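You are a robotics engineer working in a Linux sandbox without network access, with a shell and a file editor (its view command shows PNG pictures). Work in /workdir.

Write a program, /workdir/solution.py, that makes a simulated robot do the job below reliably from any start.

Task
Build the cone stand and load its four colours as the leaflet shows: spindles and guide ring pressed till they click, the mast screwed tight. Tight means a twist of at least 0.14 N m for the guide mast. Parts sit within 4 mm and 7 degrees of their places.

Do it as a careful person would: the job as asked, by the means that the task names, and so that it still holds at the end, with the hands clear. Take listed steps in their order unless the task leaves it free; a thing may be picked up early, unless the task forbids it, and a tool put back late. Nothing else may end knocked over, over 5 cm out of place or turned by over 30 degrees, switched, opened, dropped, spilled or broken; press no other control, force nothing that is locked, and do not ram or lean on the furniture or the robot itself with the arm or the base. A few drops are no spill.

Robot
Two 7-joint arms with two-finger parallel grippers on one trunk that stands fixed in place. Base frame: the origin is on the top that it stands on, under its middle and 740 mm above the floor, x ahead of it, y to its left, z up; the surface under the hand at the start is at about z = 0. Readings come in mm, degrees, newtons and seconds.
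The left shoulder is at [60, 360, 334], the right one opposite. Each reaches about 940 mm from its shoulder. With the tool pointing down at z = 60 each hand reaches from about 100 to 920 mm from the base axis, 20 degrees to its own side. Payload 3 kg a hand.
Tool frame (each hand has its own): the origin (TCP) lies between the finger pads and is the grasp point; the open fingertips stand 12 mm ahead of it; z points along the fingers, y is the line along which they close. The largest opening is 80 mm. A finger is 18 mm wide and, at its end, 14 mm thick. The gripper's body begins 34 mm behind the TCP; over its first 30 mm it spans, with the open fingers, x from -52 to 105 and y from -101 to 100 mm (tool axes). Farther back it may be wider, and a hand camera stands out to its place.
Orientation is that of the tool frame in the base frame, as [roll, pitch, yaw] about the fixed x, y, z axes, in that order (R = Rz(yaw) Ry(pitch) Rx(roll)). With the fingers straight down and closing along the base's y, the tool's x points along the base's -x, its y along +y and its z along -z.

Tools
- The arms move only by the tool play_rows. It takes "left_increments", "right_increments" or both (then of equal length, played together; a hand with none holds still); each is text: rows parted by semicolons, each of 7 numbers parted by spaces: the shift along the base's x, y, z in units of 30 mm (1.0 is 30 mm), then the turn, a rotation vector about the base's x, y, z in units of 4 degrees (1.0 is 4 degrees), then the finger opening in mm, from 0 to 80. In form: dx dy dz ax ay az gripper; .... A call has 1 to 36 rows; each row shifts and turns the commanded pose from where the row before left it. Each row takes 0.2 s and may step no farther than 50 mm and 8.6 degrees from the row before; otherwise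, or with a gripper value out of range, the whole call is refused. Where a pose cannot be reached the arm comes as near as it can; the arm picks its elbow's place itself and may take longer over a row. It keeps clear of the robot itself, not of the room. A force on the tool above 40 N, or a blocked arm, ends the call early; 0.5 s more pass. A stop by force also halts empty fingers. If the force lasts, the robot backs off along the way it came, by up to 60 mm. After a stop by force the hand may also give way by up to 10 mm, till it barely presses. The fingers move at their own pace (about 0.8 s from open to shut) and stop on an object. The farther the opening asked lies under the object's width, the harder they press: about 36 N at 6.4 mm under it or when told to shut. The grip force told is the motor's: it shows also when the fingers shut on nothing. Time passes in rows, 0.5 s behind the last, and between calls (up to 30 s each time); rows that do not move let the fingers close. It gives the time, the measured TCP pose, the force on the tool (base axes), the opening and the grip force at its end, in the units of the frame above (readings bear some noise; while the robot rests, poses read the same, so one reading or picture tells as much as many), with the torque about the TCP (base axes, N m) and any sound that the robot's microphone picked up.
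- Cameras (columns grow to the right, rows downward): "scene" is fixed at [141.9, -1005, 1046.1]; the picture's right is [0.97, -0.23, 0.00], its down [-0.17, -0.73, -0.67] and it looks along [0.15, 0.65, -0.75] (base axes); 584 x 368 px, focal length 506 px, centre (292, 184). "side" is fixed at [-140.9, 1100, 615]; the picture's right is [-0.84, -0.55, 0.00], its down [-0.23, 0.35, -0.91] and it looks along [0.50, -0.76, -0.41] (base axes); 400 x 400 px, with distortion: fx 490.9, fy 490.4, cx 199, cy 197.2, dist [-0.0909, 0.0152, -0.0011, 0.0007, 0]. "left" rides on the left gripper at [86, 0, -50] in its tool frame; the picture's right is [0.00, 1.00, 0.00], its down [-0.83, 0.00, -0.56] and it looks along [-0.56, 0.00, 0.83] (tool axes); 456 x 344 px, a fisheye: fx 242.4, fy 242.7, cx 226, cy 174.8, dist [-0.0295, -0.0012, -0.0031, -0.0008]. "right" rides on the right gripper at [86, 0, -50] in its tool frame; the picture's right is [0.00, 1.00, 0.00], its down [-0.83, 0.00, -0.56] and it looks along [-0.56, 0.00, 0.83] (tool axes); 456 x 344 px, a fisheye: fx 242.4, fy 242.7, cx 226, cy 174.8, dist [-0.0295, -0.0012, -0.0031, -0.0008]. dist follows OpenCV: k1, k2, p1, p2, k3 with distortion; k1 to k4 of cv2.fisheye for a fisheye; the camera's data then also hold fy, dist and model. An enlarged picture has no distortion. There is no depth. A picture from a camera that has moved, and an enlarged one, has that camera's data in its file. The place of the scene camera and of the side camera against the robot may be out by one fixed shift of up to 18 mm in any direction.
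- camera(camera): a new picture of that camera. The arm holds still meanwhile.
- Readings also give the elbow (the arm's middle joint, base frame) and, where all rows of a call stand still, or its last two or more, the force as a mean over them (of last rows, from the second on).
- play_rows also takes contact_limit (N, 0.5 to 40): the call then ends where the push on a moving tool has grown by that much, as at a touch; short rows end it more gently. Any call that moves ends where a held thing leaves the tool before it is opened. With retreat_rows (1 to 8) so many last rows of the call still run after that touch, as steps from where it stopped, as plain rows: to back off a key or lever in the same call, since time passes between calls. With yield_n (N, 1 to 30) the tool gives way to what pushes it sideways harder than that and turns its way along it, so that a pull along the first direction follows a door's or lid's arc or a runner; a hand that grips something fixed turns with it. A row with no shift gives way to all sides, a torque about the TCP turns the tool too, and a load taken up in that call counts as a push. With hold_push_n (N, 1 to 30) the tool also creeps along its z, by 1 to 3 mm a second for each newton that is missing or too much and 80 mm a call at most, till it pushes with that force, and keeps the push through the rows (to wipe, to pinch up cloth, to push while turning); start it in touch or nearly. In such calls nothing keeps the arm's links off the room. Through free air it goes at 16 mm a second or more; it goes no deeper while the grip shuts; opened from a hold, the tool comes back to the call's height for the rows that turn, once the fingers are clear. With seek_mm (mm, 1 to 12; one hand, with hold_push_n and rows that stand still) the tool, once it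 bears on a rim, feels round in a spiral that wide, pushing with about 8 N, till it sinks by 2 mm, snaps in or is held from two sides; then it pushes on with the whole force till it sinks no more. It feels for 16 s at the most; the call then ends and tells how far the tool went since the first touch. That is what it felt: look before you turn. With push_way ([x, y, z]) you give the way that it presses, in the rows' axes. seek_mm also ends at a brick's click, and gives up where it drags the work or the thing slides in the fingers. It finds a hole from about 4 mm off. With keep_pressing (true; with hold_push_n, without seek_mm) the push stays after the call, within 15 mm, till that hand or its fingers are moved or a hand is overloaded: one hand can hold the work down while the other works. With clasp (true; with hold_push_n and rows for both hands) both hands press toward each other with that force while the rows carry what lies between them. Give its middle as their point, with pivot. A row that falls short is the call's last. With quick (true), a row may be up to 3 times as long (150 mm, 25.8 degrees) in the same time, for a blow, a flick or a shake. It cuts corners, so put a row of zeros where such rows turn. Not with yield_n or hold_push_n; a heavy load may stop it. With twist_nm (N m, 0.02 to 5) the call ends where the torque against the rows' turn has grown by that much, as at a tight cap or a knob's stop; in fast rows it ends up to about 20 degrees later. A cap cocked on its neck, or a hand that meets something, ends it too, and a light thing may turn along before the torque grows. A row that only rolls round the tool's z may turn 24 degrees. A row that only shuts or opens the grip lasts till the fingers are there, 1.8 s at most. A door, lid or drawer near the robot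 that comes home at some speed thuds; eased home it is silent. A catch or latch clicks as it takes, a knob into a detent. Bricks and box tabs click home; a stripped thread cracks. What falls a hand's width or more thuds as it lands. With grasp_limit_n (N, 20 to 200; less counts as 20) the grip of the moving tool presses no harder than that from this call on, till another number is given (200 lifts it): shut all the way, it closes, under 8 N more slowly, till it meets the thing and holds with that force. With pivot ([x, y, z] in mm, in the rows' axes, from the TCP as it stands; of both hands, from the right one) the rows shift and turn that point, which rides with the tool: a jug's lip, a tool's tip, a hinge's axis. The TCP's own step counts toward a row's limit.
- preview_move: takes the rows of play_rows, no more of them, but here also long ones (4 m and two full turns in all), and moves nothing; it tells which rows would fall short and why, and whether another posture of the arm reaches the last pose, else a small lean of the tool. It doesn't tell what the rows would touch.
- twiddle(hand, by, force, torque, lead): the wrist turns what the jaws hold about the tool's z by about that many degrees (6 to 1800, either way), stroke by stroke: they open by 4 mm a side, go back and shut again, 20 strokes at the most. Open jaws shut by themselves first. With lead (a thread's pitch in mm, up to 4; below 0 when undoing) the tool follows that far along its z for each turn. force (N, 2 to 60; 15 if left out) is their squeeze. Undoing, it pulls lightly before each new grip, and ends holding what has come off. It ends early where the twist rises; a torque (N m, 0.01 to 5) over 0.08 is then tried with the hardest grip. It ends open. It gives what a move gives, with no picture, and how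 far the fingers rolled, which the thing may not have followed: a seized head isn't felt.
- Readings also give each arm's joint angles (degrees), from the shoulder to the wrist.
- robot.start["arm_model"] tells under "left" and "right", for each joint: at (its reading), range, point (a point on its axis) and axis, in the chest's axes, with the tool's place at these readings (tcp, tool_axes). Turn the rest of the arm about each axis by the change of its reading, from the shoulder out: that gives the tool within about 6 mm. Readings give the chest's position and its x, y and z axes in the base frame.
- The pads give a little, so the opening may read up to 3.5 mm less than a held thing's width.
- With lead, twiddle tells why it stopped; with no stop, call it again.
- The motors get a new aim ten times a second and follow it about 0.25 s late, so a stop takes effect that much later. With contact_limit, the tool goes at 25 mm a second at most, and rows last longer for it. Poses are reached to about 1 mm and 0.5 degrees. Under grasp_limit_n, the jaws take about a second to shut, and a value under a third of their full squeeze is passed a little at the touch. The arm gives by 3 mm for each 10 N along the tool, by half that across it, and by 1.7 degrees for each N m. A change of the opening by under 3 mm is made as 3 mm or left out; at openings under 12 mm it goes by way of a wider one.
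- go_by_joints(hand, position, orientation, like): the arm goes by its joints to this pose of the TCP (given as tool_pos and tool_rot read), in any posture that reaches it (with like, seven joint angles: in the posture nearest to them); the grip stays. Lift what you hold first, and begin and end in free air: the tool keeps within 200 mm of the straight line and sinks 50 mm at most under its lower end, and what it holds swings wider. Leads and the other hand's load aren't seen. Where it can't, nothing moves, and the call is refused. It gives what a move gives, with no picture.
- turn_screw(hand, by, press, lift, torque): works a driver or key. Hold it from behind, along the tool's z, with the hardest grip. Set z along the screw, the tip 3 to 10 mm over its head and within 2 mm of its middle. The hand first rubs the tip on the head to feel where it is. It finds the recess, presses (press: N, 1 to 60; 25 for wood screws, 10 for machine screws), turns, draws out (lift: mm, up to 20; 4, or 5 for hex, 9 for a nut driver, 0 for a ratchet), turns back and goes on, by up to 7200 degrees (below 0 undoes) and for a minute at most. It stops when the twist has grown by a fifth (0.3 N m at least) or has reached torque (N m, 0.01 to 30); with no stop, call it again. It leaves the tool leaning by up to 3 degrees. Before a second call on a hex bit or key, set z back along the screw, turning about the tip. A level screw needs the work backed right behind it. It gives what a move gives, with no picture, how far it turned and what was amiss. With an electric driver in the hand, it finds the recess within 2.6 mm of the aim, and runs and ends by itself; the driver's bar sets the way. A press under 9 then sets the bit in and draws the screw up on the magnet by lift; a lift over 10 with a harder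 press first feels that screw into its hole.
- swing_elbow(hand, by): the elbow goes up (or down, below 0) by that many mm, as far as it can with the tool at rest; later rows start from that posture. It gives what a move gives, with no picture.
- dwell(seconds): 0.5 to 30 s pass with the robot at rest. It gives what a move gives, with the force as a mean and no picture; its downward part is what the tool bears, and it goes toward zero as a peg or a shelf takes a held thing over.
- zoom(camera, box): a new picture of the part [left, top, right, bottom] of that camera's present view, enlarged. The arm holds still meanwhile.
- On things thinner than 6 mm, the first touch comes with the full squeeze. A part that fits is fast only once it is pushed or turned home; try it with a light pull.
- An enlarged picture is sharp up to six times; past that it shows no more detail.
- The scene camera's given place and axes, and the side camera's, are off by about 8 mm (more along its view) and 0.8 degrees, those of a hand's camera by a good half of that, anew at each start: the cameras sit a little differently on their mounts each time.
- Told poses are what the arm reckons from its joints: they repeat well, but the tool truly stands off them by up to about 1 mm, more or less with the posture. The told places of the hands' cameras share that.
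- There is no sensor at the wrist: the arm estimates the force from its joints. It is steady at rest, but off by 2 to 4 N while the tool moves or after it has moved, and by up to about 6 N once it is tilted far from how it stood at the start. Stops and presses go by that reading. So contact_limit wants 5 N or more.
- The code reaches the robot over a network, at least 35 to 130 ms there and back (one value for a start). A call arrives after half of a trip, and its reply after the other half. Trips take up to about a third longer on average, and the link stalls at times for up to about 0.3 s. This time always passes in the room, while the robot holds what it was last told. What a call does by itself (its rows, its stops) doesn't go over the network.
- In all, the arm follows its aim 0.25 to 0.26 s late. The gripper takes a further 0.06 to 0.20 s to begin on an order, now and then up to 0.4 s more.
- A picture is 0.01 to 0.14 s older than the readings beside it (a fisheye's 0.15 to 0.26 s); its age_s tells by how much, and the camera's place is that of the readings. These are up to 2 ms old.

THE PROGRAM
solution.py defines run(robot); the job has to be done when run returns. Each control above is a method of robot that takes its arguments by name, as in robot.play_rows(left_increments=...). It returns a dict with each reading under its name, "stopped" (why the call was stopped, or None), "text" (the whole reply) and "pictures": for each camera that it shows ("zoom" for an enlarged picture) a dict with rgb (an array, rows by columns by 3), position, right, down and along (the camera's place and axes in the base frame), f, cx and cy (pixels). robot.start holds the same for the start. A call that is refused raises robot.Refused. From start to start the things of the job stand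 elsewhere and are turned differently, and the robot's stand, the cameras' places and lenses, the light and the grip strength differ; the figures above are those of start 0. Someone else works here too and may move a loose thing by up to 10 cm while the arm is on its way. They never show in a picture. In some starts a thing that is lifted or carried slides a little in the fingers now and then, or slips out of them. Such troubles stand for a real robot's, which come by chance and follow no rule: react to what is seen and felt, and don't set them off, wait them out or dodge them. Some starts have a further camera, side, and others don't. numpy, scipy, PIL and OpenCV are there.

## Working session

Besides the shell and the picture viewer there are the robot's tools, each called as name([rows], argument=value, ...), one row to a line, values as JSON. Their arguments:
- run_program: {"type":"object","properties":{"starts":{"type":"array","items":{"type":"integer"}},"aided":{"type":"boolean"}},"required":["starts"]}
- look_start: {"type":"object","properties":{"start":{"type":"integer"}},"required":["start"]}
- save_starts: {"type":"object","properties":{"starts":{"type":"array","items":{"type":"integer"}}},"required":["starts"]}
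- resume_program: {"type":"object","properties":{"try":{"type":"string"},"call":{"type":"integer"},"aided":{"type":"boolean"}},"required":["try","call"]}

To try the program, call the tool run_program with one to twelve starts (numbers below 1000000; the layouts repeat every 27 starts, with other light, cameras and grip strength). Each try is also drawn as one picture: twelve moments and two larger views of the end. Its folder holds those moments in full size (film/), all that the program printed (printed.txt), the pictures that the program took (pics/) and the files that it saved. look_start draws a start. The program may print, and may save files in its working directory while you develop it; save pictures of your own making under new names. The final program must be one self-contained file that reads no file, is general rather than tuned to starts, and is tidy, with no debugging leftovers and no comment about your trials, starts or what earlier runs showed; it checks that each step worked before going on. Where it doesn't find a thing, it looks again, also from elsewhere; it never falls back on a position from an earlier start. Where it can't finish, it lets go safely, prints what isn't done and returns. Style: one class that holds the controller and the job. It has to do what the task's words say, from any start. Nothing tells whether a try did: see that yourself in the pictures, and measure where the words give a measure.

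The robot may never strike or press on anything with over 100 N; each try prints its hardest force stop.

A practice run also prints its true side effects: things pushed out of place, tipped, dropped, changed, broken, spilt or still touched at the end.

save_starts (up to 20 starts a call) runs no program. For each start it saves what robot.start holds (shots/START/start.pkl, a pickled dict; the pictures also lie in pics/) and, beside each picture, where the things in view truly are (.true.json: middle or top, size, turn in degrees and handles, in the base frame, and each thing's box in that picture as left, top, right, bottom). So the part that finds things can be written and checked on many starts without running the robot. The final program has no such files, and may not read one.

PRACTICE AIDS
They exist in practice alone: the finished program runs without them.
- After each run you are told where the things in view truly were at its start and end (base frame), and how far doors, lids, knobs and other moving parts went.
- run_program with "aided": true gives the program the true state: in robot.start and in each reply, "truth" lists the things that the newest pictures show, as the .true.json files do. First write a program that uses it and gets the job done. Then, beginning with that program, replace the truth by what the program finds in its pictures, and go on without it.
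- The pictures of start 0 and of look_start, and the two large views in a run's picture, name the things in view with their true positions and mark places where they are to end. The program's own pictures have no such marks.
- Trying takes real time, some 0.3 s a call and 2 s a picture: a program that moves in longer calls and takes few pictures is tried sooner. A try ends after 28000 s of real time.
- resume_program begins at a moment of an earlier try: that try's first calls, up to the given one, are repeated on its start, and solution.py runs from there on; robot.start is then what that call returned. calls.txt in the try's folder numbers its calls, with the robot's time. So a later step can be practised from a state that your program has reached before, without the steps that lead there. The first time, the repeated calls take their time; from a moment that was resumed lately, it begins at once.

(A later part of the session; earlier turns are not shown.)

```bash
cd /workdir; cat src/20_move.py src/30_see.py
```

```text
    # ------------------------------------------------------------------ motion

    @staticmethod
    def other(hand):
        return HANDS[1 - HANDS.index(hand)]

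    def between(self, hand, start, end, shares, swing):
        """Poses on a straight leg, or on a swing round the arm's own axis that the wrist can follow."""
        shares = np.asarray(shares, float)[:, None]
        if not swing:
            return start + shares * np.r_[end[:3] - start[:3], self.wrap(end[3] - start[3]), end[4] - start[4]]
        arm = self.arms[hand]
        first, last = (np.array([self.apart(p, arm.foot), self.bearing(p[:3] - arm.foot), p[2],
                                 self.wrist_roll(hand, p), p[4]]) for p in (start, end))
        reach, bearing, height, roll, lean = (first + shares * (last - first)).T
        return np.c_[arm.foot[0] + reach * np.cos(np.radians(bearing)), arm.foot[1] + reach * np.sin(np.radians(bearing)),
                     height, bearing + 180 - arm.side * roll, lean]

    def steps_needed(self, hand, start, end, swing, shift, turn):
        change = np.diff(self.between(hand, start, end, np.linspace(0, 1, 9), swing), axis=0)
        return 8 * max(np.linalg.norm(change[:, :3], axis=1).max() / shift,
                       np.linalg.norm(change[:, 3:], axis=1).max() / turn)

    def rows(self, hand, rows, **options):
        """Plays rows of (shift, rotation vector), minding the commanded pose."""
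        arm = self.arms[hand]
        text = ";".join(" ".join("%.5f" % value for value in (*(shift / 30), *(turn / 4), arm.opening))
                        for shift, turn in rows)
        reply = self.call("play_rows", **{hand + "_increments": text}, **options)
        place, axes = arm.aim
        for shift, turn in rows:
            place, axes = place + shift, Rotation.from_rotvec(turn, degrees=True).as_matrix() @ axes
        now = self.measured(hand)
        followed = np.linalg.norm(now[0] - place) < 2 and np.abs(now[1] - axes).max() < 0.03
        arm.aim = (place, axes) if followed and not reply["stopped"] and "hold_push_n" not in options else now
        if self.warned_of_loss(reply):
            self.check_grip(hand)
        return reply

    @staticmethod
    def warned_of_loss(reply):
        return "left the tool" in (reply["stopped"] or "")

    def rest(self, hand, count=1, **options):
        return self.rows(hand, [(np.zeros(3), np.zeros(3))] * count, **options)

    def set_opening(self, hand, opening):
        self.arms[hand].opening = float(np.clip(opening, 0, 80))
        self.rest(hand, 2)

    def leg(self, hand, goal, swing=False, speed=40.0):
        """A move through free air, which has to get there."""
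        if not self.glide(hand, goal, swing, speed)["stopped"] and not self.arrived(hand, goal):
            if np.linalg.norm(self.pose(hand)[:3] - goal[:3]) < 15:
                self.glide(hand, goal)
        if not self.arrived(hand, goal):
            raise self.Trouble("the %s hand did not get to its pose" % hand)

    def glide(self, hand, goal, swing=False, speed=40.0, **options):
        """One eased move toward a pose."""
        arm, start = self.arms[hand], self.pose(hand)
        start[:3] = arm.aim[0]
        needed = self.steps_needed(hand, start, goal, swing, speed, 7.0)
        count = int(np.ceil(needed)) + 1
        if count > 2 and "contact_limit" not in options:
            pace = np.minimum(np.minimum(np.arange(1, count + 2), np.arange(count + 1, 0, -1)) / 2.5, 1)
        else:
            pace = np.ones(count)
        poses = self.between(hand, start, goal, np.cumsum(pace) / pace.sum(), swing)
        skew = Rotation.from_matrix(arm.aim[1] @ self.axes(start).T).as_rotvec()
        place, axes = arm.aim
        rows = []
        for number, pose in enumerate(poses, 1):
            turned = Rotation.from_rotvec(skew * (1 - number / len(poses))).as_matrix() @ self.axes(pose)
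            rows.append((pose[:3] - place, Rotation.from_matrix(turned @ axes.T).as_rotvec(degrees=True)))
            place, axes = pose[:3], turned
        for first in range(0, len(rows), MAX_ROWS):
            reply = self.rows(hand, rows[first:first + MAX_ROWS], **options)
            if reply["stopped"]:
                break
        if self.warned_of_loss(reply) and not self.arrived(hand, goal):
            return self.glide(hand, goal, swing, speed, **options)
        return reply

    def arrived(self, hand, goal):
        place, axes = self.measured(hand)
        return np.linalg.norm(place - goal[:3]) < 4 and np.abs(axes - self.axes(goal)).max() < 0.05

    def stand_off(self, hand, pose, height):
        """The pose at this height, drawn away from the other arm's column and eased till it is well in reach."""
        arm, result = self.arms[hand], self.raised(pose, height - pose[2])
        outward, from_other = ((pose[:3] - self.arms[one].foot)[:2] for one in (hand, self.other(hand)))
        if height > pose[2] + 60:
            result[4] = np.clip(pose[4], -25, 22)
            result[:2] += max(0, 290 - np.linalg.norm(from_other)) * self.unit(self.unit(from_other) - self.unit(outward))
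        for _ in range(8 * (height > pose[2] + 30)):
            angles, wrist = self.solve(hand, result), result[:3] - 215 * self.axes(result)[:, 2]
            if (angles is not None and 42 < angles[3] < 168 and self.joint_room(hand, angles).min() > 4
                    and wrist[0] < SHELF[0] - 160):
                break
            result[:2] += np.clip(430 - self.apart(result, arm.foot), -20, 20) * self.unit(outward)
            result[4] *= 0.85
        return result

    def route(self, hand, start, angles, goal, spheres, load=None):
        """The lowest clear way over the loose things: its legs (pose, swing) and the joint angles at its end."""
        arm, hang = self.arms[hand], 15.0
        if load is not None:
            hang = max((load[:, 3] - load[:, :3] @ self.axes(pose)[2]).max() for pose in (start, goal))
        lowest = CARRY_FLOOR + hang + (75 if load is None else 0)
        if self.apart(goal, start) < 15 and abs(self.wrap(goal[3] - start[3])) < 20:
            gap, end = self.sweep(hand, self.between(hand, start, goal, np.linspace(0.25, 1, 4), False), angles,
                                  spheres, arm.opening, load)
            if gap > 2:
                return [(goal, False)], end
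        best = None
        for height in np.arange(max(lowest, min(start[2], goal[2])), 470, 30.0):
            if height < max(start[2], goal[2]) - 100:
                continue
            over_start = self.stand_off(hand, start, max(height, start[2]))
            over_goal = self.stand_off(hand, goal, max(height, goal[2]))
            legs = [(over_start, False), (over_goal, True), (goal, False)]
            if np.any(over_goal[[0, 1, 4]] != goal[[0, 1, 4]]):
                legs.insert(2, (self.raised(goal, 30), False))
            if np.any(over_start[[0, 1, 4]] != start[[0, 1, 4]]):
                legs.insert(0, (self.raised(start, 30), False))
            here, end, slack, used = start, angles, np.inf, []
            for pose, swing in legs:
                needed = self.steps_needed(hand, here, pose, swing, 22.0, 10.0)
                if needed > 0.05:
                    shares = np.linspace(0, 1, int(needed) + 2)[1:]
                    gap, end = self.sweep(hand, self.between(hand, here, pose, shares, swing), end, spheres,
                                          arm.opening, load)
                    slack = min(slack, gap - 12 if swing else gap - 1)
                    used.append((pose, swing))
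                    if end is None:
                        break
                here = pose
            if slack > 0:
                return used, end
            if slack > -6 and (best is None or slack > best[0]):
                best = (slack, used, end)
        return best[1:] if best else (None, None)

    def travel(self, hand, goal):
        """Takes a hand, and what it holds, to a pose by a clear way."""
        arm = self.arms[hand]
        self.unpark(hand)
        load = self.load(arm.held)
        spheres = self.surroundings(hand)
        legs, _ = self.route(hand, self.pose(hand), self.joints(hand), goal, spheres, load)
        if legs is None and load is None:
            self.withdraw(hand)
            legs, _ = self.route(hand, self.pose(hand), self.joints(hand), goal, spheres)
        if legs is None:
            raise self.Trouble("there is no clear way for the %s hand" % hand)
        for pose, swing in legs:
            self.leg(hand, pose, swing, 42.0 if load is None else 30.0)
            if swing and load is None:
                self.straighten(hand)

    def load(self, held):
        """The spheres of what a hand holds, in its tool frame, with room for it to slide."""
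        if held is None:
            return None
        return np.vstack([self.placed(held.thing.kind, held.foot - slide * held.axis, held.axis)
                          for slide in (0, SLIDE_ROOM)])

    def by_joints(self, hand, angles, place, axes):
        self.call("go_by_joints", hand=hand, position=[float(v) for v in place], like=[float(v) for v in angles],
                  orientation=Rotation.from_matrix(axes).as_euler("xyz", degrees=True).tolist())
        self.arms[hand].aim = self.measured(hand)

    def straighten(self, hand):
        """Brings an elbow that has wandered sideways back up, in free air."""
        pose = self.raised(self.pose(hand), 15)
        angles = self.solve(hand, pose)
        if angles is None or np.abs(angles - self.joints(hand)).max() < 20:
            return
        if self.clearance(hand, angles, pose, self.surroundings(hand), self.arms[hand].opening) > 15:
            with contextlib.suppress(self.Trouble):
                self.by_joints(hand, angles, pose[:3], self.axes(pose))

    def home(self, hand, bearing=0.0):
        """A pose high over the table, in easy reach, at this bearing outward from the arm's axis."""
        arm = self.arms[hand]
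        direction = -arm.side * bearing
        return np.array([*(arm.foot + self.yawed(direction) @ [460, 0, 370]), direction + 180, 0.0])

    def withdraw(self, hand):
        """Lifts the hand out of where it is and takes it home."""
        pose = self.pose(hand)
        if pose[2] < 300:
            self.glide(hand, self.raised(pose, 30), contact_limit=15)
            self.glide(hand, self.stand_off(hand, pose, 300.0))
        self.leg(hand, self.home(hand), swing=True)
        self.straighten(hand)

    def parked_angles(self, hand, point):
        """The idle posture: hand swung outward, the shoulder's narrow side facing the point."""
        arm = self.arms[hand]
        facing = float(np.clip(arm.side * self.bearing(point - arm.foot), -30, 70))
        if arm.facing is not None and (abs(facing - arm.facing) < 8 or self.apart(point, arm.foot) > 380):
            facing = arm.facing
        return np.array([facing, -12, -75 - facing, 112, 0, 70, 0])

    def park(self, hand, point):
        """Gets an arm out of the way of work at this point."""
        arm = self.arms[hand]
        angles = self.parked_angles(hand, point)
        if arm.facing is None:
            self.travel(hand, self.home(hand, 75))
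        if arm.facing != angles[0]:
            self.by_joints(hand, angles, *self.forward(hand, angles)[:2])
            arm.facing = angles[0]

    def unpark(self, hand):
        arm = self.arms[hand]
        if arm.facing is not None:
            pose = self.home(hand, 75)
            self.by_joints(hand, self.solve(hand, pose), pose[:3], self.axes(pose))
            arm.facing = None


    # ------------------------------------------------------------------ pictures

    def look(self, hand, point=None, radius=None):
        """A view from a hand's camera: all that it sees, or enlarged round a point."""
        if not self.settled:
            self.call("dwell", seconds=0.7)
        if point is None:
            return self.view(hand, self.call("camera", camera=hand)["pictures"][hand])
        arm, (place, turn) = self.arms[hand], self.measured(hand)
        whole = SimpleNamespace(lens=arm.lens, eye=place + turn @ arm.mount[0], axes=turn @ arm.mount[1])
        half = max(38.0, arm.lens["f"] * np.arctan(radius / np.linalg.norm(point - whole.eye)))
        size = np.array(arm.lens["rgb"].shape[1::-1])
        half = min(half, size.min() / 2)
        middle = np.clip(self.project(whole, point), half, size - half)
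        box = [int(value) for value in (*(middle - half), *(middle + half))]
        return self.view(hand, self.call("zoom", camera=hand, box=box)["pictures"]["zoom"])

    def view(self, hand, picture):
        arm, rgb = self.arms[hand], picture["rgb"].astype(np.float32)
        if arm.white is None:
            pixels = rgb[20:220, 80:-80].reshape(-1, 3)
            arm.white = np.median(pixels[pixels.sum(1) > np.median(pixels.sum(1))], axis=0)
        colour = cv2.GaussianBlur(rgb, (0, 0), 0.8) / arm.white
        if picture.get("model") == "fisheye":
            arm.exposure = np.clip(np.percentile(colour[10:250, 50:-50].min(2), 82), 0.7, 1.5)
        view = SimpleNamespace(hand=hand, lens=picture, tool=self.measured(hand), opening=self.state[hand + "_width"],
                               hsv=cv2.cvtColor(colour / np.float32(arm.exposure), cv2.COLOR_RGB2HSV),
                               tone=np.log(rgb + 15), slopes={}, tints={})
        view.eye, view.axes = self.camera_place(view, arm.camera_error)
        return view

    @staticmethod
    def camera_place(view, error):
        """The camera's place and axes, put right by its error (shift, turn) in the tool frame."""
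        lens, turn = view.lens, view.tool[1]
        axes = np.array([lens["right"], lens["down"], lens["along"]]).T
        return (np.array(lens["position"]) + turn @ error[:3],
                Rotation.from_rotvec(turn @ error[3:], degrees=True).as_matrix() @ axes)

    @staticmethod
    def project(view, points):
        lens, local = view.lens, (points - view.eye) @ view.axes
        if lens.get("model") == "fisheye":
            aside = np.maximum(np.linalg.norm(local[..., :2], axis=-1), 1e-9)
            angle = np.minimum(np.arctan2(aside, local[..., 2]), 1.5)
            scale = angle * np.polyval([*lens["dist"][::-1], 1], angle ** 2) / aside
        else:
            scale = 1 / np.maximum(local[..., 2], 1e-3)
        return local[..., :2] * scale[..., None] * [lens["f"], lens.get("fy", lens["f"])] + [lens["cx"], lens["cy"]]

    @staticmethod
    def sample(image, pixels):
        pixels = np.clip(pixels, -1e4, 1e4).astype(np.float32)
        return cv2.remap(image, pixels[..., 0], pixels[..., 1], cv2.INTER_LINEAR)

    def tint(self, view, name):
        """How well each pixel has this colour, from 0 to 1."""
        if name not in view.tints:
            hue, slack, saturation, brightness = TINTS[name]
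            view.tints[name] = np.float32(np.interp(np.abs(self.wrap(view.hsv[..., 0] - hue)), (slack / 2, slack), (1, 0))
                                          * np.interp(view.hsv[..., 1], saturation, (0, 1, 1, 0))
                                          * np.interp(view.hsv[..., 2], brightness, (0, 1, 1, 0)))
        return view.tints[name]

    def tint_at(self, view, name, points):
        """The mean of a colour over those of the points that are in sight."""
        values = self.sample(self.tint(view, name), self.project(view, points)[None])[0]
        seen = self.in_sight(view, points)
        return float(values[seen].mean()) if seen.any() else 0.0

    def in_sight(self, view, points):
        """Which points lie in the picture, with no finger before them."""
        pixels, (place, turn) = self.project(view, points), view.tool
        seen = np.all((pixels > 3) & (pixels < np.array(view.tone.shape[1::-1]) - 4), axis=-1)
        eye = (view.eye - place) @ turn
        rays = (points - view.eye) @ turn
        rays = np.where(np.abs(rays) < 1e-9, 1e-9, rays)
        for low, high in self.hand_boxes(view.opening)[[0, -4, -3, -2, -1]]:
            first, second = (low - eye) / rays, (high - eye) / rays
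            enters, leaves = np.minimum(first, second).max(-1), np.maximum(first, second).min(-1)
            seen &= ~((enters < leaves) & (enters > 0) & (enters < 1))
        return seen

    def shown(self, view, edges, without=()):
        """Those edge points that are in sight, with no known thing before them."""
        spheres, held = self.standing(without), self.arms[view.hand].held
        if held is not None and not self.among(held.thing, without):
            spheres = np.vstack([spheres, self.placed(held.thing.kind, *self.carried(held, *view.tool))])
        rays, offsets = edges[:, :3] - view.eye, spheres[:, :3] - view.eye
        lengths = (rays ** 2).sum(1)[:, None]
        share = rays @ offsets.T / lengths
        hidden = ((offsets ** 2).sum(1) - share ** 2 * lengths < spheres[:, 3] ** 2) & (share > 0) & (share < 0.98)
        return edges[self.in_sight(view, edges[:, :3]) & ~hidden.any(1)]

    def blot_known(self, view, name):
        """Wipes a colour out of a view wherever a known thing shows."""
        image, spheres = self.tint(view, name), self.standing()
        radii = view.lens["f"] * (spheres[:, 3] + 1.5) / np.linalg.norm(spheres[:, :3] - view.eye, axis=1)
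        for pixel, radius in zip(self.project(view, spheres[:, :3]), radii):
            cv2.circle(image, tuple(int(value) for value in pixel.round()), int(round(radius)), 0, -1)

    def spots(self, views, tint, heights, half, yaws=(0,), count=4):
        """The best places (x, y, yaw, z) for a level patch of a colour that all the views show.

        The patch is a disc of this radius, or a rectangle of these half sides.
        """
        step = 2.0
        reach = int(np.linalg.norm(half) / step + 8)
        patch = step * (np.indices((2 * reach + 1, 2 * reach + 1)).transpose(1, 2, 0) - reach)
        kernels = []
        for yaw in yaws:
            outside = (np.linalg.norm(patch, axis=-1) - half if np.isscalar(half)
                       else (np.abs(patch @ self.yawed(yaw)[:2, :2]) - half).max(-1))
            inner, band = outside <= 0, (outside > 3) & (outside < 14)
            kernels.append(inner / inner.sum() - 0.8 * band / band.sum())
        xs, ys = np.meshgrid(*(np.arange(low, high, step) for low, high in TABLE), indexing="ij")
        best, where = np.zeros(xs.shape, np.float32), np.zeros((*xs.shape, 2))
        for height in heights:
            level, chart = np.dstack([xs, ys, np.full(xs.shape, height)]), np.ones(xs.shape, np.float32)
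            for view in views:
                chart = np.minimum(chart, self.sample(self.tint(view, tint), self.project(view, level)))
            for view in views:
                chart[chart > 0] *= self.in_sight(view, level[chart > 0])
            for yaw, kernel in zip(yaws, kernels):
                score = cv2.filter2D(chart, -1, kernel)
                where[score > best] = yaw, height
                best = np.maximum(best, score)
        found = []
        while len(found) < count and best.max() > 0.08:
            i, j = np.unravel_index(best.argmax(), best.shape)
            found.append(np.array([xs[i, j], ys[i, j], *where[i, j]]))
            cv2.circle(best, (int(j), int(i)), int(max(1.4 * np.min(half), 20) / step), 0, -1)
        return found

    # ------------------------------------------------------------------ fitting edges

    def edge_strength(self, view, points, directions, blur):
        """How clearly the picture has an edge along each direction at each point, from 0 to 1."""
        blur = round(1.2 * 1.4 ** max(0, round(np.log(blur / 1.2) / np.log(1.4))), 2)
        if blur not in view.slopes:
            soft = cv2.GaussianBlur(view.tone, (0, 0), blur) * (0.31 * np.hypot(blur, 1.0))
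            view.slopes[blur] = cv2.Sobel(soft, -1, 1, 0), cv2.Sobel(soft, -1, 0, 1)
        pixels = self.project(view, points)
        along = self.unit(self.project(view, points + 0.1 * directions) - pixels)
        across_x, across_y = (self.sample(slope, pixels) for slope in view.slopes[blur])
        cos, sin = along[..., :1], along[..., 1:]
        strength = np.maximum(np.linalg.norm(across_y * cos - across_x * sin, axis=-1)
                              - np.linalg.norm(across_x * cos + across_y * sin, axis=-1), 0)
        return strength / (strength + 0.1)

    def match(self, sights, pivot, freedoms, reluctance=0.0):
        """Moves model edges onto the pictures'. Each sight is a view with its edges (point, direction).

        Each freedom is the largest shift and turn about the pivot that is tried, as six numbers. With reluctance,
        a larger move has to fit the better. Returns the shift, the turn and how well the edges fit, from 0 to 1.
        """
        sights = [(view, edges) for view, edges in sights if len(edges) >= 8]
        if not sights:
            return np.zeros(3), np.eye(3), 0.0
        freedoms, size = np.array(freedoms, float), len(freedoms)

        def moved(edges, amounts):
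            twists = amounts @ freedoms
            turns = Rotation.from_rotvec(twists[:, 3:], degrees=True).as_matrix().transpose(0, 2, 1)
            return pivot + twists[:, None, :3] + (edges[:, :3] - pivot) @ turns, edges[:, 3:] @ turns

        def scores(amounts, blur):
            strengths = np.hstack([self.edge_strength(view, *moved(edges, amounts), blur) for view, edges in sights])
            return strengths.mean(1) - reluctance * (amounts ** 2).sum(1)

        def sways(view, edges):
            pixels = self.project(view, edges[:, :3])
            across = self.unit(self.project(view, edges[:, :3] + 0.1 * edges[:, 3:]) - pixels)[:, ::-1] * [1, -1]
            return ((self.project(view, moved(edges, 0.01 * np.eye(size))[0]) - pixels) * across).sum(-1) * 100

        sway = np.hstack([sways(*sight) for sight in sights])
        spans = np.maximum(np.sqrt((sway ** 2).mean(1)), 1.0)
        coarse = 1.2
        while np.prod(2 * np.ceil(spans / coarse) + 1) > 3400:
            coarse *= 1.05
        grid = np.array(list(itertools.product(*(np.linspace(-1, 1, 2 * int(np.ceil(span / coarse)) + 1)
                                                 for span in spans))))
        values, vectors = np.linalg.eigh(sway @ sway.T / sway.shape[1])
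        around = np.array([one for one in itertools.product((0, -1, 1), repeat=size) if np.count_nonzero(one) < 3])
        around = around @ (vectors / np.sqrt(values + 4)).T
        ranking, best = scores(grid, 0.9 * coarse), (-1.0, None)
        for _ in range(4):
            amounts, step = grid[ranking.argmax()], coarse / 1.5
            ranking[np.abs((grid - amounts) * spans).max(1) < 2.5 * coarse] = -1
            while step > 0.12:
                trials = np.clip(amounts + step * around, -1, 1)
                results = scores(trials, max(1.2, step))
                amounts = trials[results.argmax()]
                step *= 0.5 if results.argmax() == 0 else 0.93
            best = max(best, (results.max(), amounts), key=lambda entry: entry[0])
        twist = best[1] @ freedoms
        return twist[:3], Rotation.from_rotvec(twist[3:], degrees=True).as_matrix(), float(best[0])

    @staticmethod
    def level_freedoms(shift, turn=0.0, lift=0.0):
        rows = [[shift, 0, 0, 0, 0, 0], [0, shift, 0, 0, 0, 0], [0, 0, lift, 0, 0, 0], [0, 0, 0, 0, 0, turn]]
        return [row for row in rows if any(row)]

    def line(self, start, end, count):
        """Edge points (point, direction) on a line."""
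        start, end = np.asarray(start, float), np.asarray(end, float)
        shares = (np.arange(count)[:, None] + 0.5) / count
        return np.c_[start + shares * (end - start), np.tile(self.unit(end - start), (count, 1))]

    @staticmethod
    def circle(middle, radius, count):
        """Edge points on a level circle."""
        angles = 2 * np.pi * np.arange(count) / count
        cos, sin, zero = np.cos(angles), np.sin(angles), np.zeros(count)
        return np.c_[middle + radius * np.c_[cos, sin, zero], -sin, cos, zero]

    def slab_edges(self, name, slab, eye=None):
        """The top edges and the empty holes of the plate or the block, and its lower edges that face an eye."""
        shape = SLABS[name]
        edges = [self.circle(self.on(slab, hole, shape["top"]), HOLE_RADIUS, 16) for hole in self.empty_holes(name)]
        corners = np.array([[1, 1], [-1, 1], [-1, -1], [1, -1]]) * shape["half"]
        for first, second in zip(corners, np.roll(corners, -1, axis=0)):
            count = int(np.linalg.norm(second - first) / 8)
            middle = self.on(slab, (first + second) / 2, 0)
            faces_eye = eye is not None and (eye - middle)[:2] @ (middle - slab)[:2] > 0
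            edges += [self.line(self.on(slab, first, z), self.on(slab, second, z), count)
                      for z in ((shape["top"], 0) if faces_eye else (shape["top"],))]
        return np.vstack(edges)

    @staticmethod
    def radius(kind, height):
        radii, heights = np.array(PARTS[kind]["outline"], float).T
        return np.interp(height, heights, radii, left=0, right=0)

    @staticmethod
    def middle(kind, foot, axis):
        return foot + PARTS[kind]["outline"][-1][1] / 2 * axis

    def part_edges(self, kind, foot, axis, eye):
        """The rims and flanks of a round part that show from the eye."""
        part, frame = PARTS[kind], self.frame_along(axis)
        outline, local = np.array(part["outline"], float), (eye - foot) @ frame
        edges = [self.circle(z * UP, radius, int(12 + 1.4 * radius)) for radius, z in part["rims"]]
        for (r0, z0), (r1, z1) in zip(outline, outline[1:]):
            share = (r0 + (r1 - r0) * (local[2] - z0) / max(z1 - z0, 1e-9)) / np.linalg.norm(local[:2])
            if z1 - z0 > 4 and abs(share) < 1:
                for angle in np.arctan2(local[1], local[0]) + np.array([1, -1]) * np.arccos(share):
                    out = np.array([np.cos(angle), np.sin(angle), 0])
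                    edges.append(self.line(r0 * out + z0 * UP, r1 * out + z1 * UP, int(np.clip((z1 - z0) / 2.5, 2, 20))))
        if kind == "ring":
            wire = self.circle(HOOP_HEIGHT * UP, HOOP_RADIUS, 72)
            aside = np.c_[HOOP_WIRE * self.unit(np.cross(wire[:, 3:], wire[:, :3] - local)), np.zeros((len(wire), 3))]
            edges += [wire + aside, wire - aside]
        edges = np.vstack(edges)
        rays = edges[:, None, :3] + np.geomspace(1, 190, 45)[:, None] * self.unit(local - edges[:, :3])[:, None]
        edges = edges[~np.any(np.linalg.norm(rays[..., :2], axis=2) < self.radius(kind, rays[..., 2]) - 0.25, axis=1)]
        return np.c_[foot + edges[:, :3] @ frame.T, edges[:, 3:] @ frame.T]

    def fit_part(self, views, thing, foot, axis, freedoms, pivot=None, least_shown=0.4, reluctance=0.0, seen_above=-99):
        """The foot and axis of a part near a guess, and how well its edges fit. A gripped pad is an oval."""
        pivot = foot if pivot is None else pivot
        if thing.place is not None:
            seen_above = max(seen_above, SLABS[thing.place.slab]["top"] - 0.5)
        for scale in (1.0, 0.25):
            sights, count = [], 0
            for view in views:
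                edges = self.part_edges(thing.kind, foot, axis, view.eye)
                if thing.kind == "pad" and self.holder(thing):
                    closing, squash = view.tool[1][:, 1], 1 - view.opening / (2 * self.radius("pad", 0))
                    edges[:, :3] -= squash * np.outer((edges[:, :3] - foot) @ closing, closing)
                edges = edges[edges[:, 2] > seen_above]
                sights.append((view, self.shown(view, edges, [thing])))
                count += len(edges)
            shift, turn, score = self.match(sights, pivot, scale * np.array(freedoms, float), reluctance * scale)
            foot, axis, pivot = pivot + shift + turn @ (foot - pivot), turn @ axis, pivot + shift
        return foot, axis, score * min(1.0, sum(len(edges) for _, edges in sights) / max(count, 1) / least_shown)

    def fit_slab(self, view, name, slab, shift, turn):
        """The place of the plate or the block near a guess, and how well its edges fit."""
        edges = self.slab_edges(name, slab, view.eye)
        shown = self.shown(view, edges)
        moved, turned, score = self.match([(view, shown)], self.on(slab, (0, 0), 0), self.level_freedoms(shift, turn))
        return slab + [*moved[:2], self.bearing(turned[:, 0])], score * min(1.0, len(shown) / len(edges) / 0.25)

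    def fit_hole(self, view, middle, shift):
        """The middle of a hole near a guess, and how well its rim fits."""
        rim = self.shown(view, self.circle(middle, HOLE_RADIUS, 32))
        moved, _, score = self.match([(view, rim)], middle, self.level_freedoms(shift))
        return middle + moved, score * min(1.0, len(rim) / 16)
```

```bash
cd /workdir; cat src/40_find.py
```

```text
    # ------------------------------------------------------------------ the plate, the block and the leaflet

    def empty_holes(self, name):
        taken = [thing.place.point for thing in self.things if thing.place is not None and thing.place.slab == name]
        return [hole for hole in SLABS[name]["holes"] if hole not in taken]

    def slot(self, kind, hole):
        """The place of a pin in a hole of the block."""
        return self.new_place("block", hole, SLABS["block"]["top"], PIN_IN_BLOCK[kind])

    def put(self, thing, place):
        """Notes that a part rests in this place."""
        thing.place, thing.foot, thing.axis = place, self.at(place, place.home), UP

    def move_slab(self, name, slab):
        """Notes where a slab lies, and with it the parts on it."""
        self.slabs[name] = slab
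        for thing in self.things:
            if thing.place is not None and thing.place.slab == name:
                thing.foot = self.at(thing.place, thing.foot[2])

    def measure_slab(self, view, name):
        """Refines a slab's place from its top edges, its holes and the pins that stand in it."""
        slab = self.slabs[name]
        groups = [self.shown(view, self.slab_edges(name, slab))]
        for thing in self.things:
            if thing.kind in PIN_IN_BLOCK and thing.place is not None and thing.place.slab == name:
                edges = self.part_edges(thing.kind, thing.foot, UP, view.eye)
                groups.append(self.shown(view, edges[edges[:, 2] >= SLABS[name]["top"]], [thing]))
        shift, turn, score = self.match([(view, np.vstack(groups))], self.on(slab, (0, 0), 0), self.level_freedoms(7, 2.5))
        if score > GOOD_FIT:
            self.move_slab(name, slab + [*shift[:2], self.bearing(turn[:, 0])])

    def face_plate(self, view, slab):
        """The plate turned so that its yellow label is at its front, or None if that is not clear."""
        label = [(-87, y) for y in range(-32, 33, 4)]
        turned = [np.array([*slab[:2], self.wrap(slab[2] + turn)]) for turn in (0, 90, 180, 270)]
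        yellow = [self.tint_at(view, "yellow", np.array([self.on(one, point, SLABS["plate"]["top"]) for point in label]))
                  for one in turned]
        return turned[int(np.argmax(yellow))] if max(yellow) > 0.15 and sorted(yellow)[2] < max(yellow) / 2 else None

    def find_slab(self, views, name):
        """Looks for the plate or the block all over the table."""
        shape, before, best = SLABS[name], self.slabs[name], (GOOD_FIT, None)
        tint, period, reach = ("teal", 90, (25, 12)) if name == "plate" else ("brown", 180, (18, 6))
        for view in views:
            for spot in self.spots([view], tint, [shape["top"]], shape["half"], range(0, period, 6), 2):
                slab, score = self.fit_slab(view, name, spot[:3], *reach)
                if before is not None:
                    slab[2] = before[2] + self.wrap(slab[2] - before[2], period)
                elif name == "plate":
                    slab = self.face_plate(view, slab)
                if slab is not None and score > best[0]:
                    best = (score, slab)
        if best[1] is not None:
            self.move_slab(name, best[1])
        return best[1] is not None

    def sort_pins(self, views):
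        """Tells which hole of the block holds the mast; the spindles stand in the others."""
        mast, *spindles = [thing for thing in self.things if thing.kind in PIN_IN_BLOCK]

        def score(hole):
            self.put(mast, self.slot("mast", hole))
            return sum(self.fit_part([view], mast, mast.foot, UP, self.level_freedoms(8), seen_above=110)[2]
                       for view in views)

        first = max(SLABS["block"]["holes"], key=score)
        for pin, hole in zip([mast, *spindles], sorted(SLABS["block"]["holes"], key=lambda hole: self.apart(hole, first))):
            self.put(pin, self.slot(pin.kind, hole))

    def fit_panel(self, view, sheet, shift, turn):
        """The leaflet's place from the dark square of its view from above."""
        corners = PANEL_MIDDLE + PANEL_HALF * np.array([[1, 1], [-1, 1], [-1, -1], [1, -1], [1, 1]])
        points = [self.on_sheet(sheet, *corner) for corner in corners]
        edges = np.vstack([self.line(start, end, 20) for start, end in zip(points, points[1:])])
        pivot, seen = self.on_sheet(sheet, *PANEL_MIDDLE), self.in_sight(view, edges[:, :3])
        moved, turned, score = self.match([(view, edges[seen])], pivot, self.level_freedoms(shift, turn))
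        origin = pivot + moved + turned @ (self.on_sheet(sheet, 0, 0) - pivot)
        return np.array([*origin[:2], sheet[2] + self.bearing(turned[:, 0])]), score * min(1.0, seen.mean() / 0.7)

    def read_panel(self, view, sheet):
        """The colour at each corner of the plate as the panel shows it, or None if it is not clear."""
        ring = np.vstack([self.circle(np.zeros(3), radius, 16)[:, :2] for radius in (6.5, 8, 9.5)])
        shares = np.array([[self.tint_at(view, colour, np.array([
            self.on_sheet(sheet, *point) for point in PANEL_MIDDLE + PANEL_SCALE * np.array([-y, x]) + ring]))
            for colour in COLOURS] for x, y in CORNERS])
        order = shares.argmax(1)
        clear = len(set(order)) == len(COLOURS) and np.all(shares.max(1) > 0.04 + 2 * np.sort(shares, axis=1)[:, -2])
        front = np.array([self.on_sheet(sheet, *(PANEL_MIDDLE + [x, 3.5 - PANEL_HALF])) for x in range(-14, 15, 2)])
        return [COLOURS[index] for index in order] if clear and self.tint_at(view, "yellow", front) > 0.1 else None

    def read_leaflet(self, view):
        """Finds the leaflet in a view that the hand still has, and reads the cones' places off it."""
        middle, plate, guesses = self.on_sheet(np.zeros(3), *PANEL_MIDDLE), self.slabs["plate"], []
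        for spot in self.spots([view], "teal", [middle[2]], (PANEL_HALF, PANEL_HALF), range(-40, 41, 10), 12):
            if plate is None or self.apart(spot, plate) > 130:
                origin = spot[:2] - (self.yawed(spot[2]) @ middle)[:2]
                guesses.append(self.fit_panel(view, np.array([*origin, spot[2]]), 16, 25))
        for sheet, score in sorted(guesses, key=lambda guess: -guess[1])[:2]:
            if score > GOOD_FIT:
                close = self.look(view.hand, self.on_sheet(sheet, *PANEL_MIDDLE), 75)
                sheet, score = self.fit_panel(close, sheet, 6, 8)
                colours = self.read_panel(close, sheet) if score > GOOD_FIT else None
                if colours:
                    self.slabs["sheet"], self.colour_plan = sheet, colours
                    return

    # ------------------------------------------------------------------ finding the parts

    def coloured(self, view, thing, foot, axis):
        """How well a part in this place would show its colour, from 0 to 1."""
        frame = self.frame_along(axis)
        toward = self.unit(((view.eye - foot) @ frame) * [1, 1, 0])
        skin = np.vstack([self.circle(height * UP, radius, 16)[:, :3] for radius, height in PARTS[thing.kind]["skin"]])
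        near_side = self.unit(skin * [1, 1, 0]) @ toward > 0.3
        return self.tint_at(view, thing.tint, foot + skin[near_side] @ frame.T)

    def recognise(self, views, thing, foot, axis, freedoms):
        """Fits a part near a guess; the score counts only if the colour is right as well."""
        foot, axis, score = self.fit_part(views, thing, foot, axis, freedoms, self.middle(thing.kind, foot, axis))
        return foot, axis, score * min(1.0, np.mean([self.coloured(view, thing, foot, axis) for view in views]) / 0.15)

    def sightings(self, view, thing):
        """The places (score, foot) where a part like this one stands on the table."""
        part, found = PARTS[thing.kind], []
        height = np.mean(part["skin"], axis=0)[1]
        for spot in self.spots([view], thing.tint, [height], part["patch"], count=8 if thing.kind == "pad" else 3):
            foot, _, score = self.recognise([view], thing, np.array([*spot[:2], 0]), UP,
                                            self.level_freedoms(25 if thing.kind == "cone" else 12))
            slant = self.apart(foot, view.eye) / view.eye[2]
            if score > part["sure"] and slant < 1.5:
                found.append((score - 0.1 * slant, foot))
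        return found

    def find_standing(self, views, things):
        """Looks for these parts standing anywhere on the table; those that are not seen keep their places."""
        seen, found = {}, []
        for thing in things:
            if thing.name not in seen:
                seen[thing.name] = sorted((sighting for view in views for sighting in self.sightings(view, thing)),
                                          key=lambda sighting: -sighting[0])
            taken = [other.foot for other in self.things if other.name == thing.name and other.foot is not None
                     and (self.among(other, found) or not self.among(other, things))]
            for _, foot in seen[thing.name]:
                if all(self.apart(foot, place) > 35 for place in taken):
                    thing.foot, thing.axis = foot, UP
                    found.append(thing)
                    break
        return found

    def lowest(self, kind, foot, axis):
        """The height of a part's lowest point."""
        circles = PARTS[kind]["outline"] + [(HOOP_RADIUS, HOOP_HEIGHT)] * (kind == "ring")
        return foot[2] + min(height * axis[2] - radius * np.hypot(*axis[:2]) for radius, height in circles)

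    def attitudes(self, views, thing, point):
        """The ways (score, foot, axis) in which a part may rest if its colour shows near this point, the best first."""
        part, ways = PARTS[thing.kind], []
        height = np.mean(part["skin"], axis=0)[1]
        shifts = np.array(list(itertools.product((-10, -5, 0, 5, 10), (-10, -5, 0, 5, 10), (-14, -7, 0, 7, 14))), float)
        for tilt in np.radians(part["tilts"]):
            for bearing in np.linspace(0, 360, int(np.sin(tilt) * (14 + height / 2.2)) + 1, endpoint=False):
                axis = self.yawed(bearing) @ [np.sin(tilt), 0, np.cos(tilt)]
                feet = point - height * axis + shifts
                feet = feet[feet[:, 2] + self.lowest(thing.kind, np.zeros(3), axis) > -5]
                scores = np.zeros(len(feet))
                for view in views if len(feet) else ():
                    edges = self.part_edges(thing.kind, np.zeros(3), axis, view.eye - feet.mean(0))[::2]
                    blur = 1.5 * view.lens["f"] / np.linalg.norm(point - view.eye)
                    scores += self.edge_strength(view, feet[:, None] + edges[:, :3], edges[:, 3:], blur).mean(1)
                    scores += 0.2 * self.coloured(view, thing, feet[scores.argmax()], axis)
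                ways += [(scores.max(), feet[scores.argmax()], axis)] if len(feet) else []
        return sorted(ways, key=lambda way: -way[0])

    def fit_freely(self, views, thing, foot, axis):
        """Recognises a part in views from two sides, free to shift and to tip any way."""
        for shift, turn in ((5, 10), (2, 4)):
            tips = np.c_[np.zeros((2, 3)), turn * self.frame_along(axis).T[:2]]
            foot, axis, score = self.recognise(views, thing, foot, axis, [*self.level_freedoms(shift, lift=shift), *tips])
        return foot, axis, score * (self.lowest(thing.kind, foot, axis) > -4)

    def colour_spots(self, views, thing):
        """The points, clear of the robot, where all the views show a part's colour and no known thing."""
        patch = PARTS[thing.kind]["patch"]
        for view in views:
            self.blot_known(view, thing.tint)
        spots = self.spots(views, thing.tint, [*range(8, 60, 8), *range(64, 200, 14)], patch,
                           (0,) if np.isscalar(patch) else range(0, 180, 15), 8)
        bases = [np.zeros(3)] + [arm.foot for arm in self.arms.values()]
        return [spot[[0, 1, 3]] for spot in spots if min(self.apart(spot, base) for base in bases) > 100]

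    def find_fallen(self, hand, thing, point):
        """Looks closely, from two sides, for a part that lies in any attitude near a point."""
        part = PARTS[thing.kind]
        views = self.look_round(hand, point, max(part["frame"], np.mean(part["skin"], axis=0)[1]) + 28)
        fits = [self.fit_freely(views, thing, foot, axis)
                for _, foot, axis in (self.attitudes(views, thing, point)[:6] if len(views) == 2 else ())]
        foot, axis, score = max(fits, key=lambda fit: fit[2], default=(None, UP, 0))
        if score > part["sure"] + 0.05:
            thing.foot, thing.axis = foot, axis if self.tilt(axis) > 6 else UP
            self.settle(thing)
        return thing.foot is not None

    def settle(self, thing):
        """Notes it if a part that was found stands in the block, or on a free seat of its kind."""
        if self.tilt(thing.axis) > 15:
            return
        for hole in self.empty_holes("block") if thing.kind in PIN_IN_BLOCK else ():
            if self.apart(thing.foot, self.on(self.slabs["block"], hole, 0)) < 6:
                self.put(thing, self.slot(thing.kind, hole))
        for other in self.things:
            seat = other.goal
            if (other.name == thing.name and other.place is not seat and thing.foot[2] < seat.entry - 1
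                    and self.apart(thing.foot, self.at(seat, 0)) < 6):
                thing.goal, other.goal = seat, thing.goal
                return self.put(thing, seat)

    def look_round(self, hand, point, radius=None):
        """Views down on a point from two sides, as far as the hand can get there; with a radius, enlarged."""
        arm, views = self.arms[hand], []
        outward, spheres = self.bearing(point - arm.foot), self.surroundings(hand)
        arm.opening = 80.0
        for aside in (-75, 75):
            for height, lean in itertools.product((200, 250, 300, 350), (25, 10, 0, 38)):
                place = point + self.yawed(outward) @ [4 * lean - 60, aside, 0]
                pose = np.array([*place[:2], height + 30 * (radius is None), outward + 180, lean])
                if self.sweep(hand, [pose], None, spheres, arm.opening)[0] > 20:
                    with contextlib.suppress(self.Trouble):
                        self.travel(hand, pose)
                        views.append(self.look(hand, None if radius is None else point, radius))
                    break
        return views

    def search(self, thing):
        """Looks for a part whose place is not known: first round where it was lost, then over the whole table."""
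        first = [] if thing.lost_at is None else [thing.lost_at[:2]] * 2
        stations = sorted(SEARCH_STATIONS, key=lambda station: self.apart(station, (first or SEARCH_STATIONS)[0]))
        inspected = []
        for number, station in enumerate(first + stations):
            point = np.array([*station, 0.0])
            hand = min(HANDS, key=lambda hand: abs(self.apart(point, self.arms[hand].foot) - 430)
                       + (self.arms[hand].facing is not None) * (-120 if number == 1 else 120))
            self.park(self.other(hand), point)
            views = self.look_round(hand, point)
            if thing.kind not in PIN_IN_BLOCK and self.find_standing(views, [thing]):
                return
            for spot in self.colour_spots(views, thing)[:3] if len(views) == 2 else ():
                if not any(used == hand and np.linalg.norm(spot - old) < 15 for used, old in inspected):
                    inspected.append((hand, spot))
                    if self.find_fallen(hand, thing, spot):
                        return
        raise self.Stuck("the %s was not found" % thing.name)

    def forget(self, thing, point):
        thing.foot, thing.place, thing.lost_at = None, None, point

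    def refresh(self, view):
        """Checks that what lies round the hand is where it was, and finds it anew if not."""
        here = view.tool[0]
        for name in SLABS:
            slab = self.slabs[name]
            if self.apart(slab, here) < 190:
                seen, score = self.fit_slab(view, name, slab, 14, 6)
                if score < GOOD_FIT:
                    self.find_slab([view], name)
                elif self.apart(seen, slab) > 5 or abs(seen[2] - slab[2]) > 2:
                    self.move_slab(name, seen)
                if self.apart(self.slabs[name], here) < 125:
                    self.measure_slab(view, name)
        self.find_standing([view], [
            thing for thing in self.things
            if thing.foot is not None and thing.place is None and thing.kind not in PIN_IN_BLOCK
            and self.tilt(thing.axis) == 0 and self.apart(thing.foot, here) < (170 if thing.kind == "pad" else 260)
            and self.recognise([view], thing, thing.foot, UP, self.level_freedoms(10))[2] < PARTS[thing.kind]["sure"]])

    # ------------------------------------------------------------------ survey and calibration

    def take_stock(self, views):
        """Takes in whatever of the job is not yet known."""
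        if self.slabs["plate"] is None:
            self.find_slab(views, "plate")
        if self.slabs["block"] is None and self.find_slab(views, "block"):
            self.sort_pins(views)
        for view in views:
            if self.colour_plan is None:
                self.read_leaflet(view)
        self.find_standing(views, [thing for thing in self.things if thing.foot is None and thing.kind not in PIN_IN_BLOCK])

    def survey(self):
        """Looks over the table with both hands, and from further places while anything is missing."""
        for hand in HANDS:
            x, y = self.pose(hand)[:2]
            self.leg(hand, np.array([min(x, 440), y, 360, 180, 0]))
        for x, aside, z, lean in ((380, 240, 340, 20), (400, 330, 380, 25), (400, 170, 360, 5), (330, 400, 360, 30)):
            for hand in HANDS:
                self.leg(hand, np.array([x, -aside * self.arms[hand].side, z, 180, lean], float), swing=True)
            self.take_stock([self.look(hand) for hand in HANDS])
            missing = [name for name, slab in self.slabs.items() if slab is None]
            if not missing and all(thing.foot is not None for thing in self.things):
                return
        if missing:
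            raise self.Trouble("the %s was not found" % " or the ".join(missing))

    def sight_holes(self, hand, roll, lean):
        """A view of the plate with the wrist so turned, and the pixels of the holes that show in it."""
        arm, top = self.arms[hand], SLABS["plate"]["top"]
        middle, spheres = self.on(self.slabs["plate"], (0, 0), top), self.surroundings(hand)
        heading = self.bearing(middle - arm.foot) + 180 - arm.side * roll
        for height in (130, 160, 190, 220, 250):
            pose = np.array([*middle[:2], height, heading, lean])
            if self.sweep(hand, [pose], None, spheres, arm.opening)[0] > 25:
                break
        else:
            return []
        self.travel(hand, pose)
        view = self.look(hand, middle, 105)
        slab = self.fit_slab(view, "plate", self.slabs["plate"], 20, 4)[0]
        fits = [(hole, *self.fit_hole(view, self.on(slab, hole, top), 6)) for hole in SLABS["plate"]["holes"]]
        return [(view, hole, self.project(view, point)) for hole, point, score in fits if score > 0.75]

    def calibrate(self, hand):
        """Finds how the hand's camera truly sits, from the plate's holes seen with the wrist turned several ways."""
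        def misses(values):
            rows = []
            for view, hole, pixel in sighted:
                view.eye, view.axes = self.camera_place(view, values[:6])
                point = self.on(values[6:], hole, SLABS["plate"]["top"])
                rows.append((self.project(view, point) - pixel) * np.linalg.norm(point - view.eye) / view.lens["f"])
            return np.r_[np.ravel(rows), 0.03 * values[:3], 0.3 * values[3:6]]

        self.park(self.other(hand), self.on(self.slabs["plate"], (0, 0), 0))
        sighted = [sight for roll, lean in ((0, 25), (70, 0), (-20, -18), (-100, 25), (-170, 0))
                   for sight in self.sight_holes(hand, roll, lean)]
        if len(sighted) >= 14:
            fit = least_squares(misses, np.r_[np.zeros(6), self.slabs["plate"]], loss="soft_l1", f_scale=0.4)
            if np.percentile(np.abs(fit.fun), 85) < 0.8:
                self.arms[hand].camera_error = fit.x[:6]
                return self.move_slab("plate", fit.x[6:])
        self.travel(hand, np.array([*self.slabs["plate"][:2], 300, self.pose(hand)[3], 20]))
        self.find_slab([self.look(hand)], "plate")
        raise self.Trouble("the %s camera could not be calibrated" % hand)
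```

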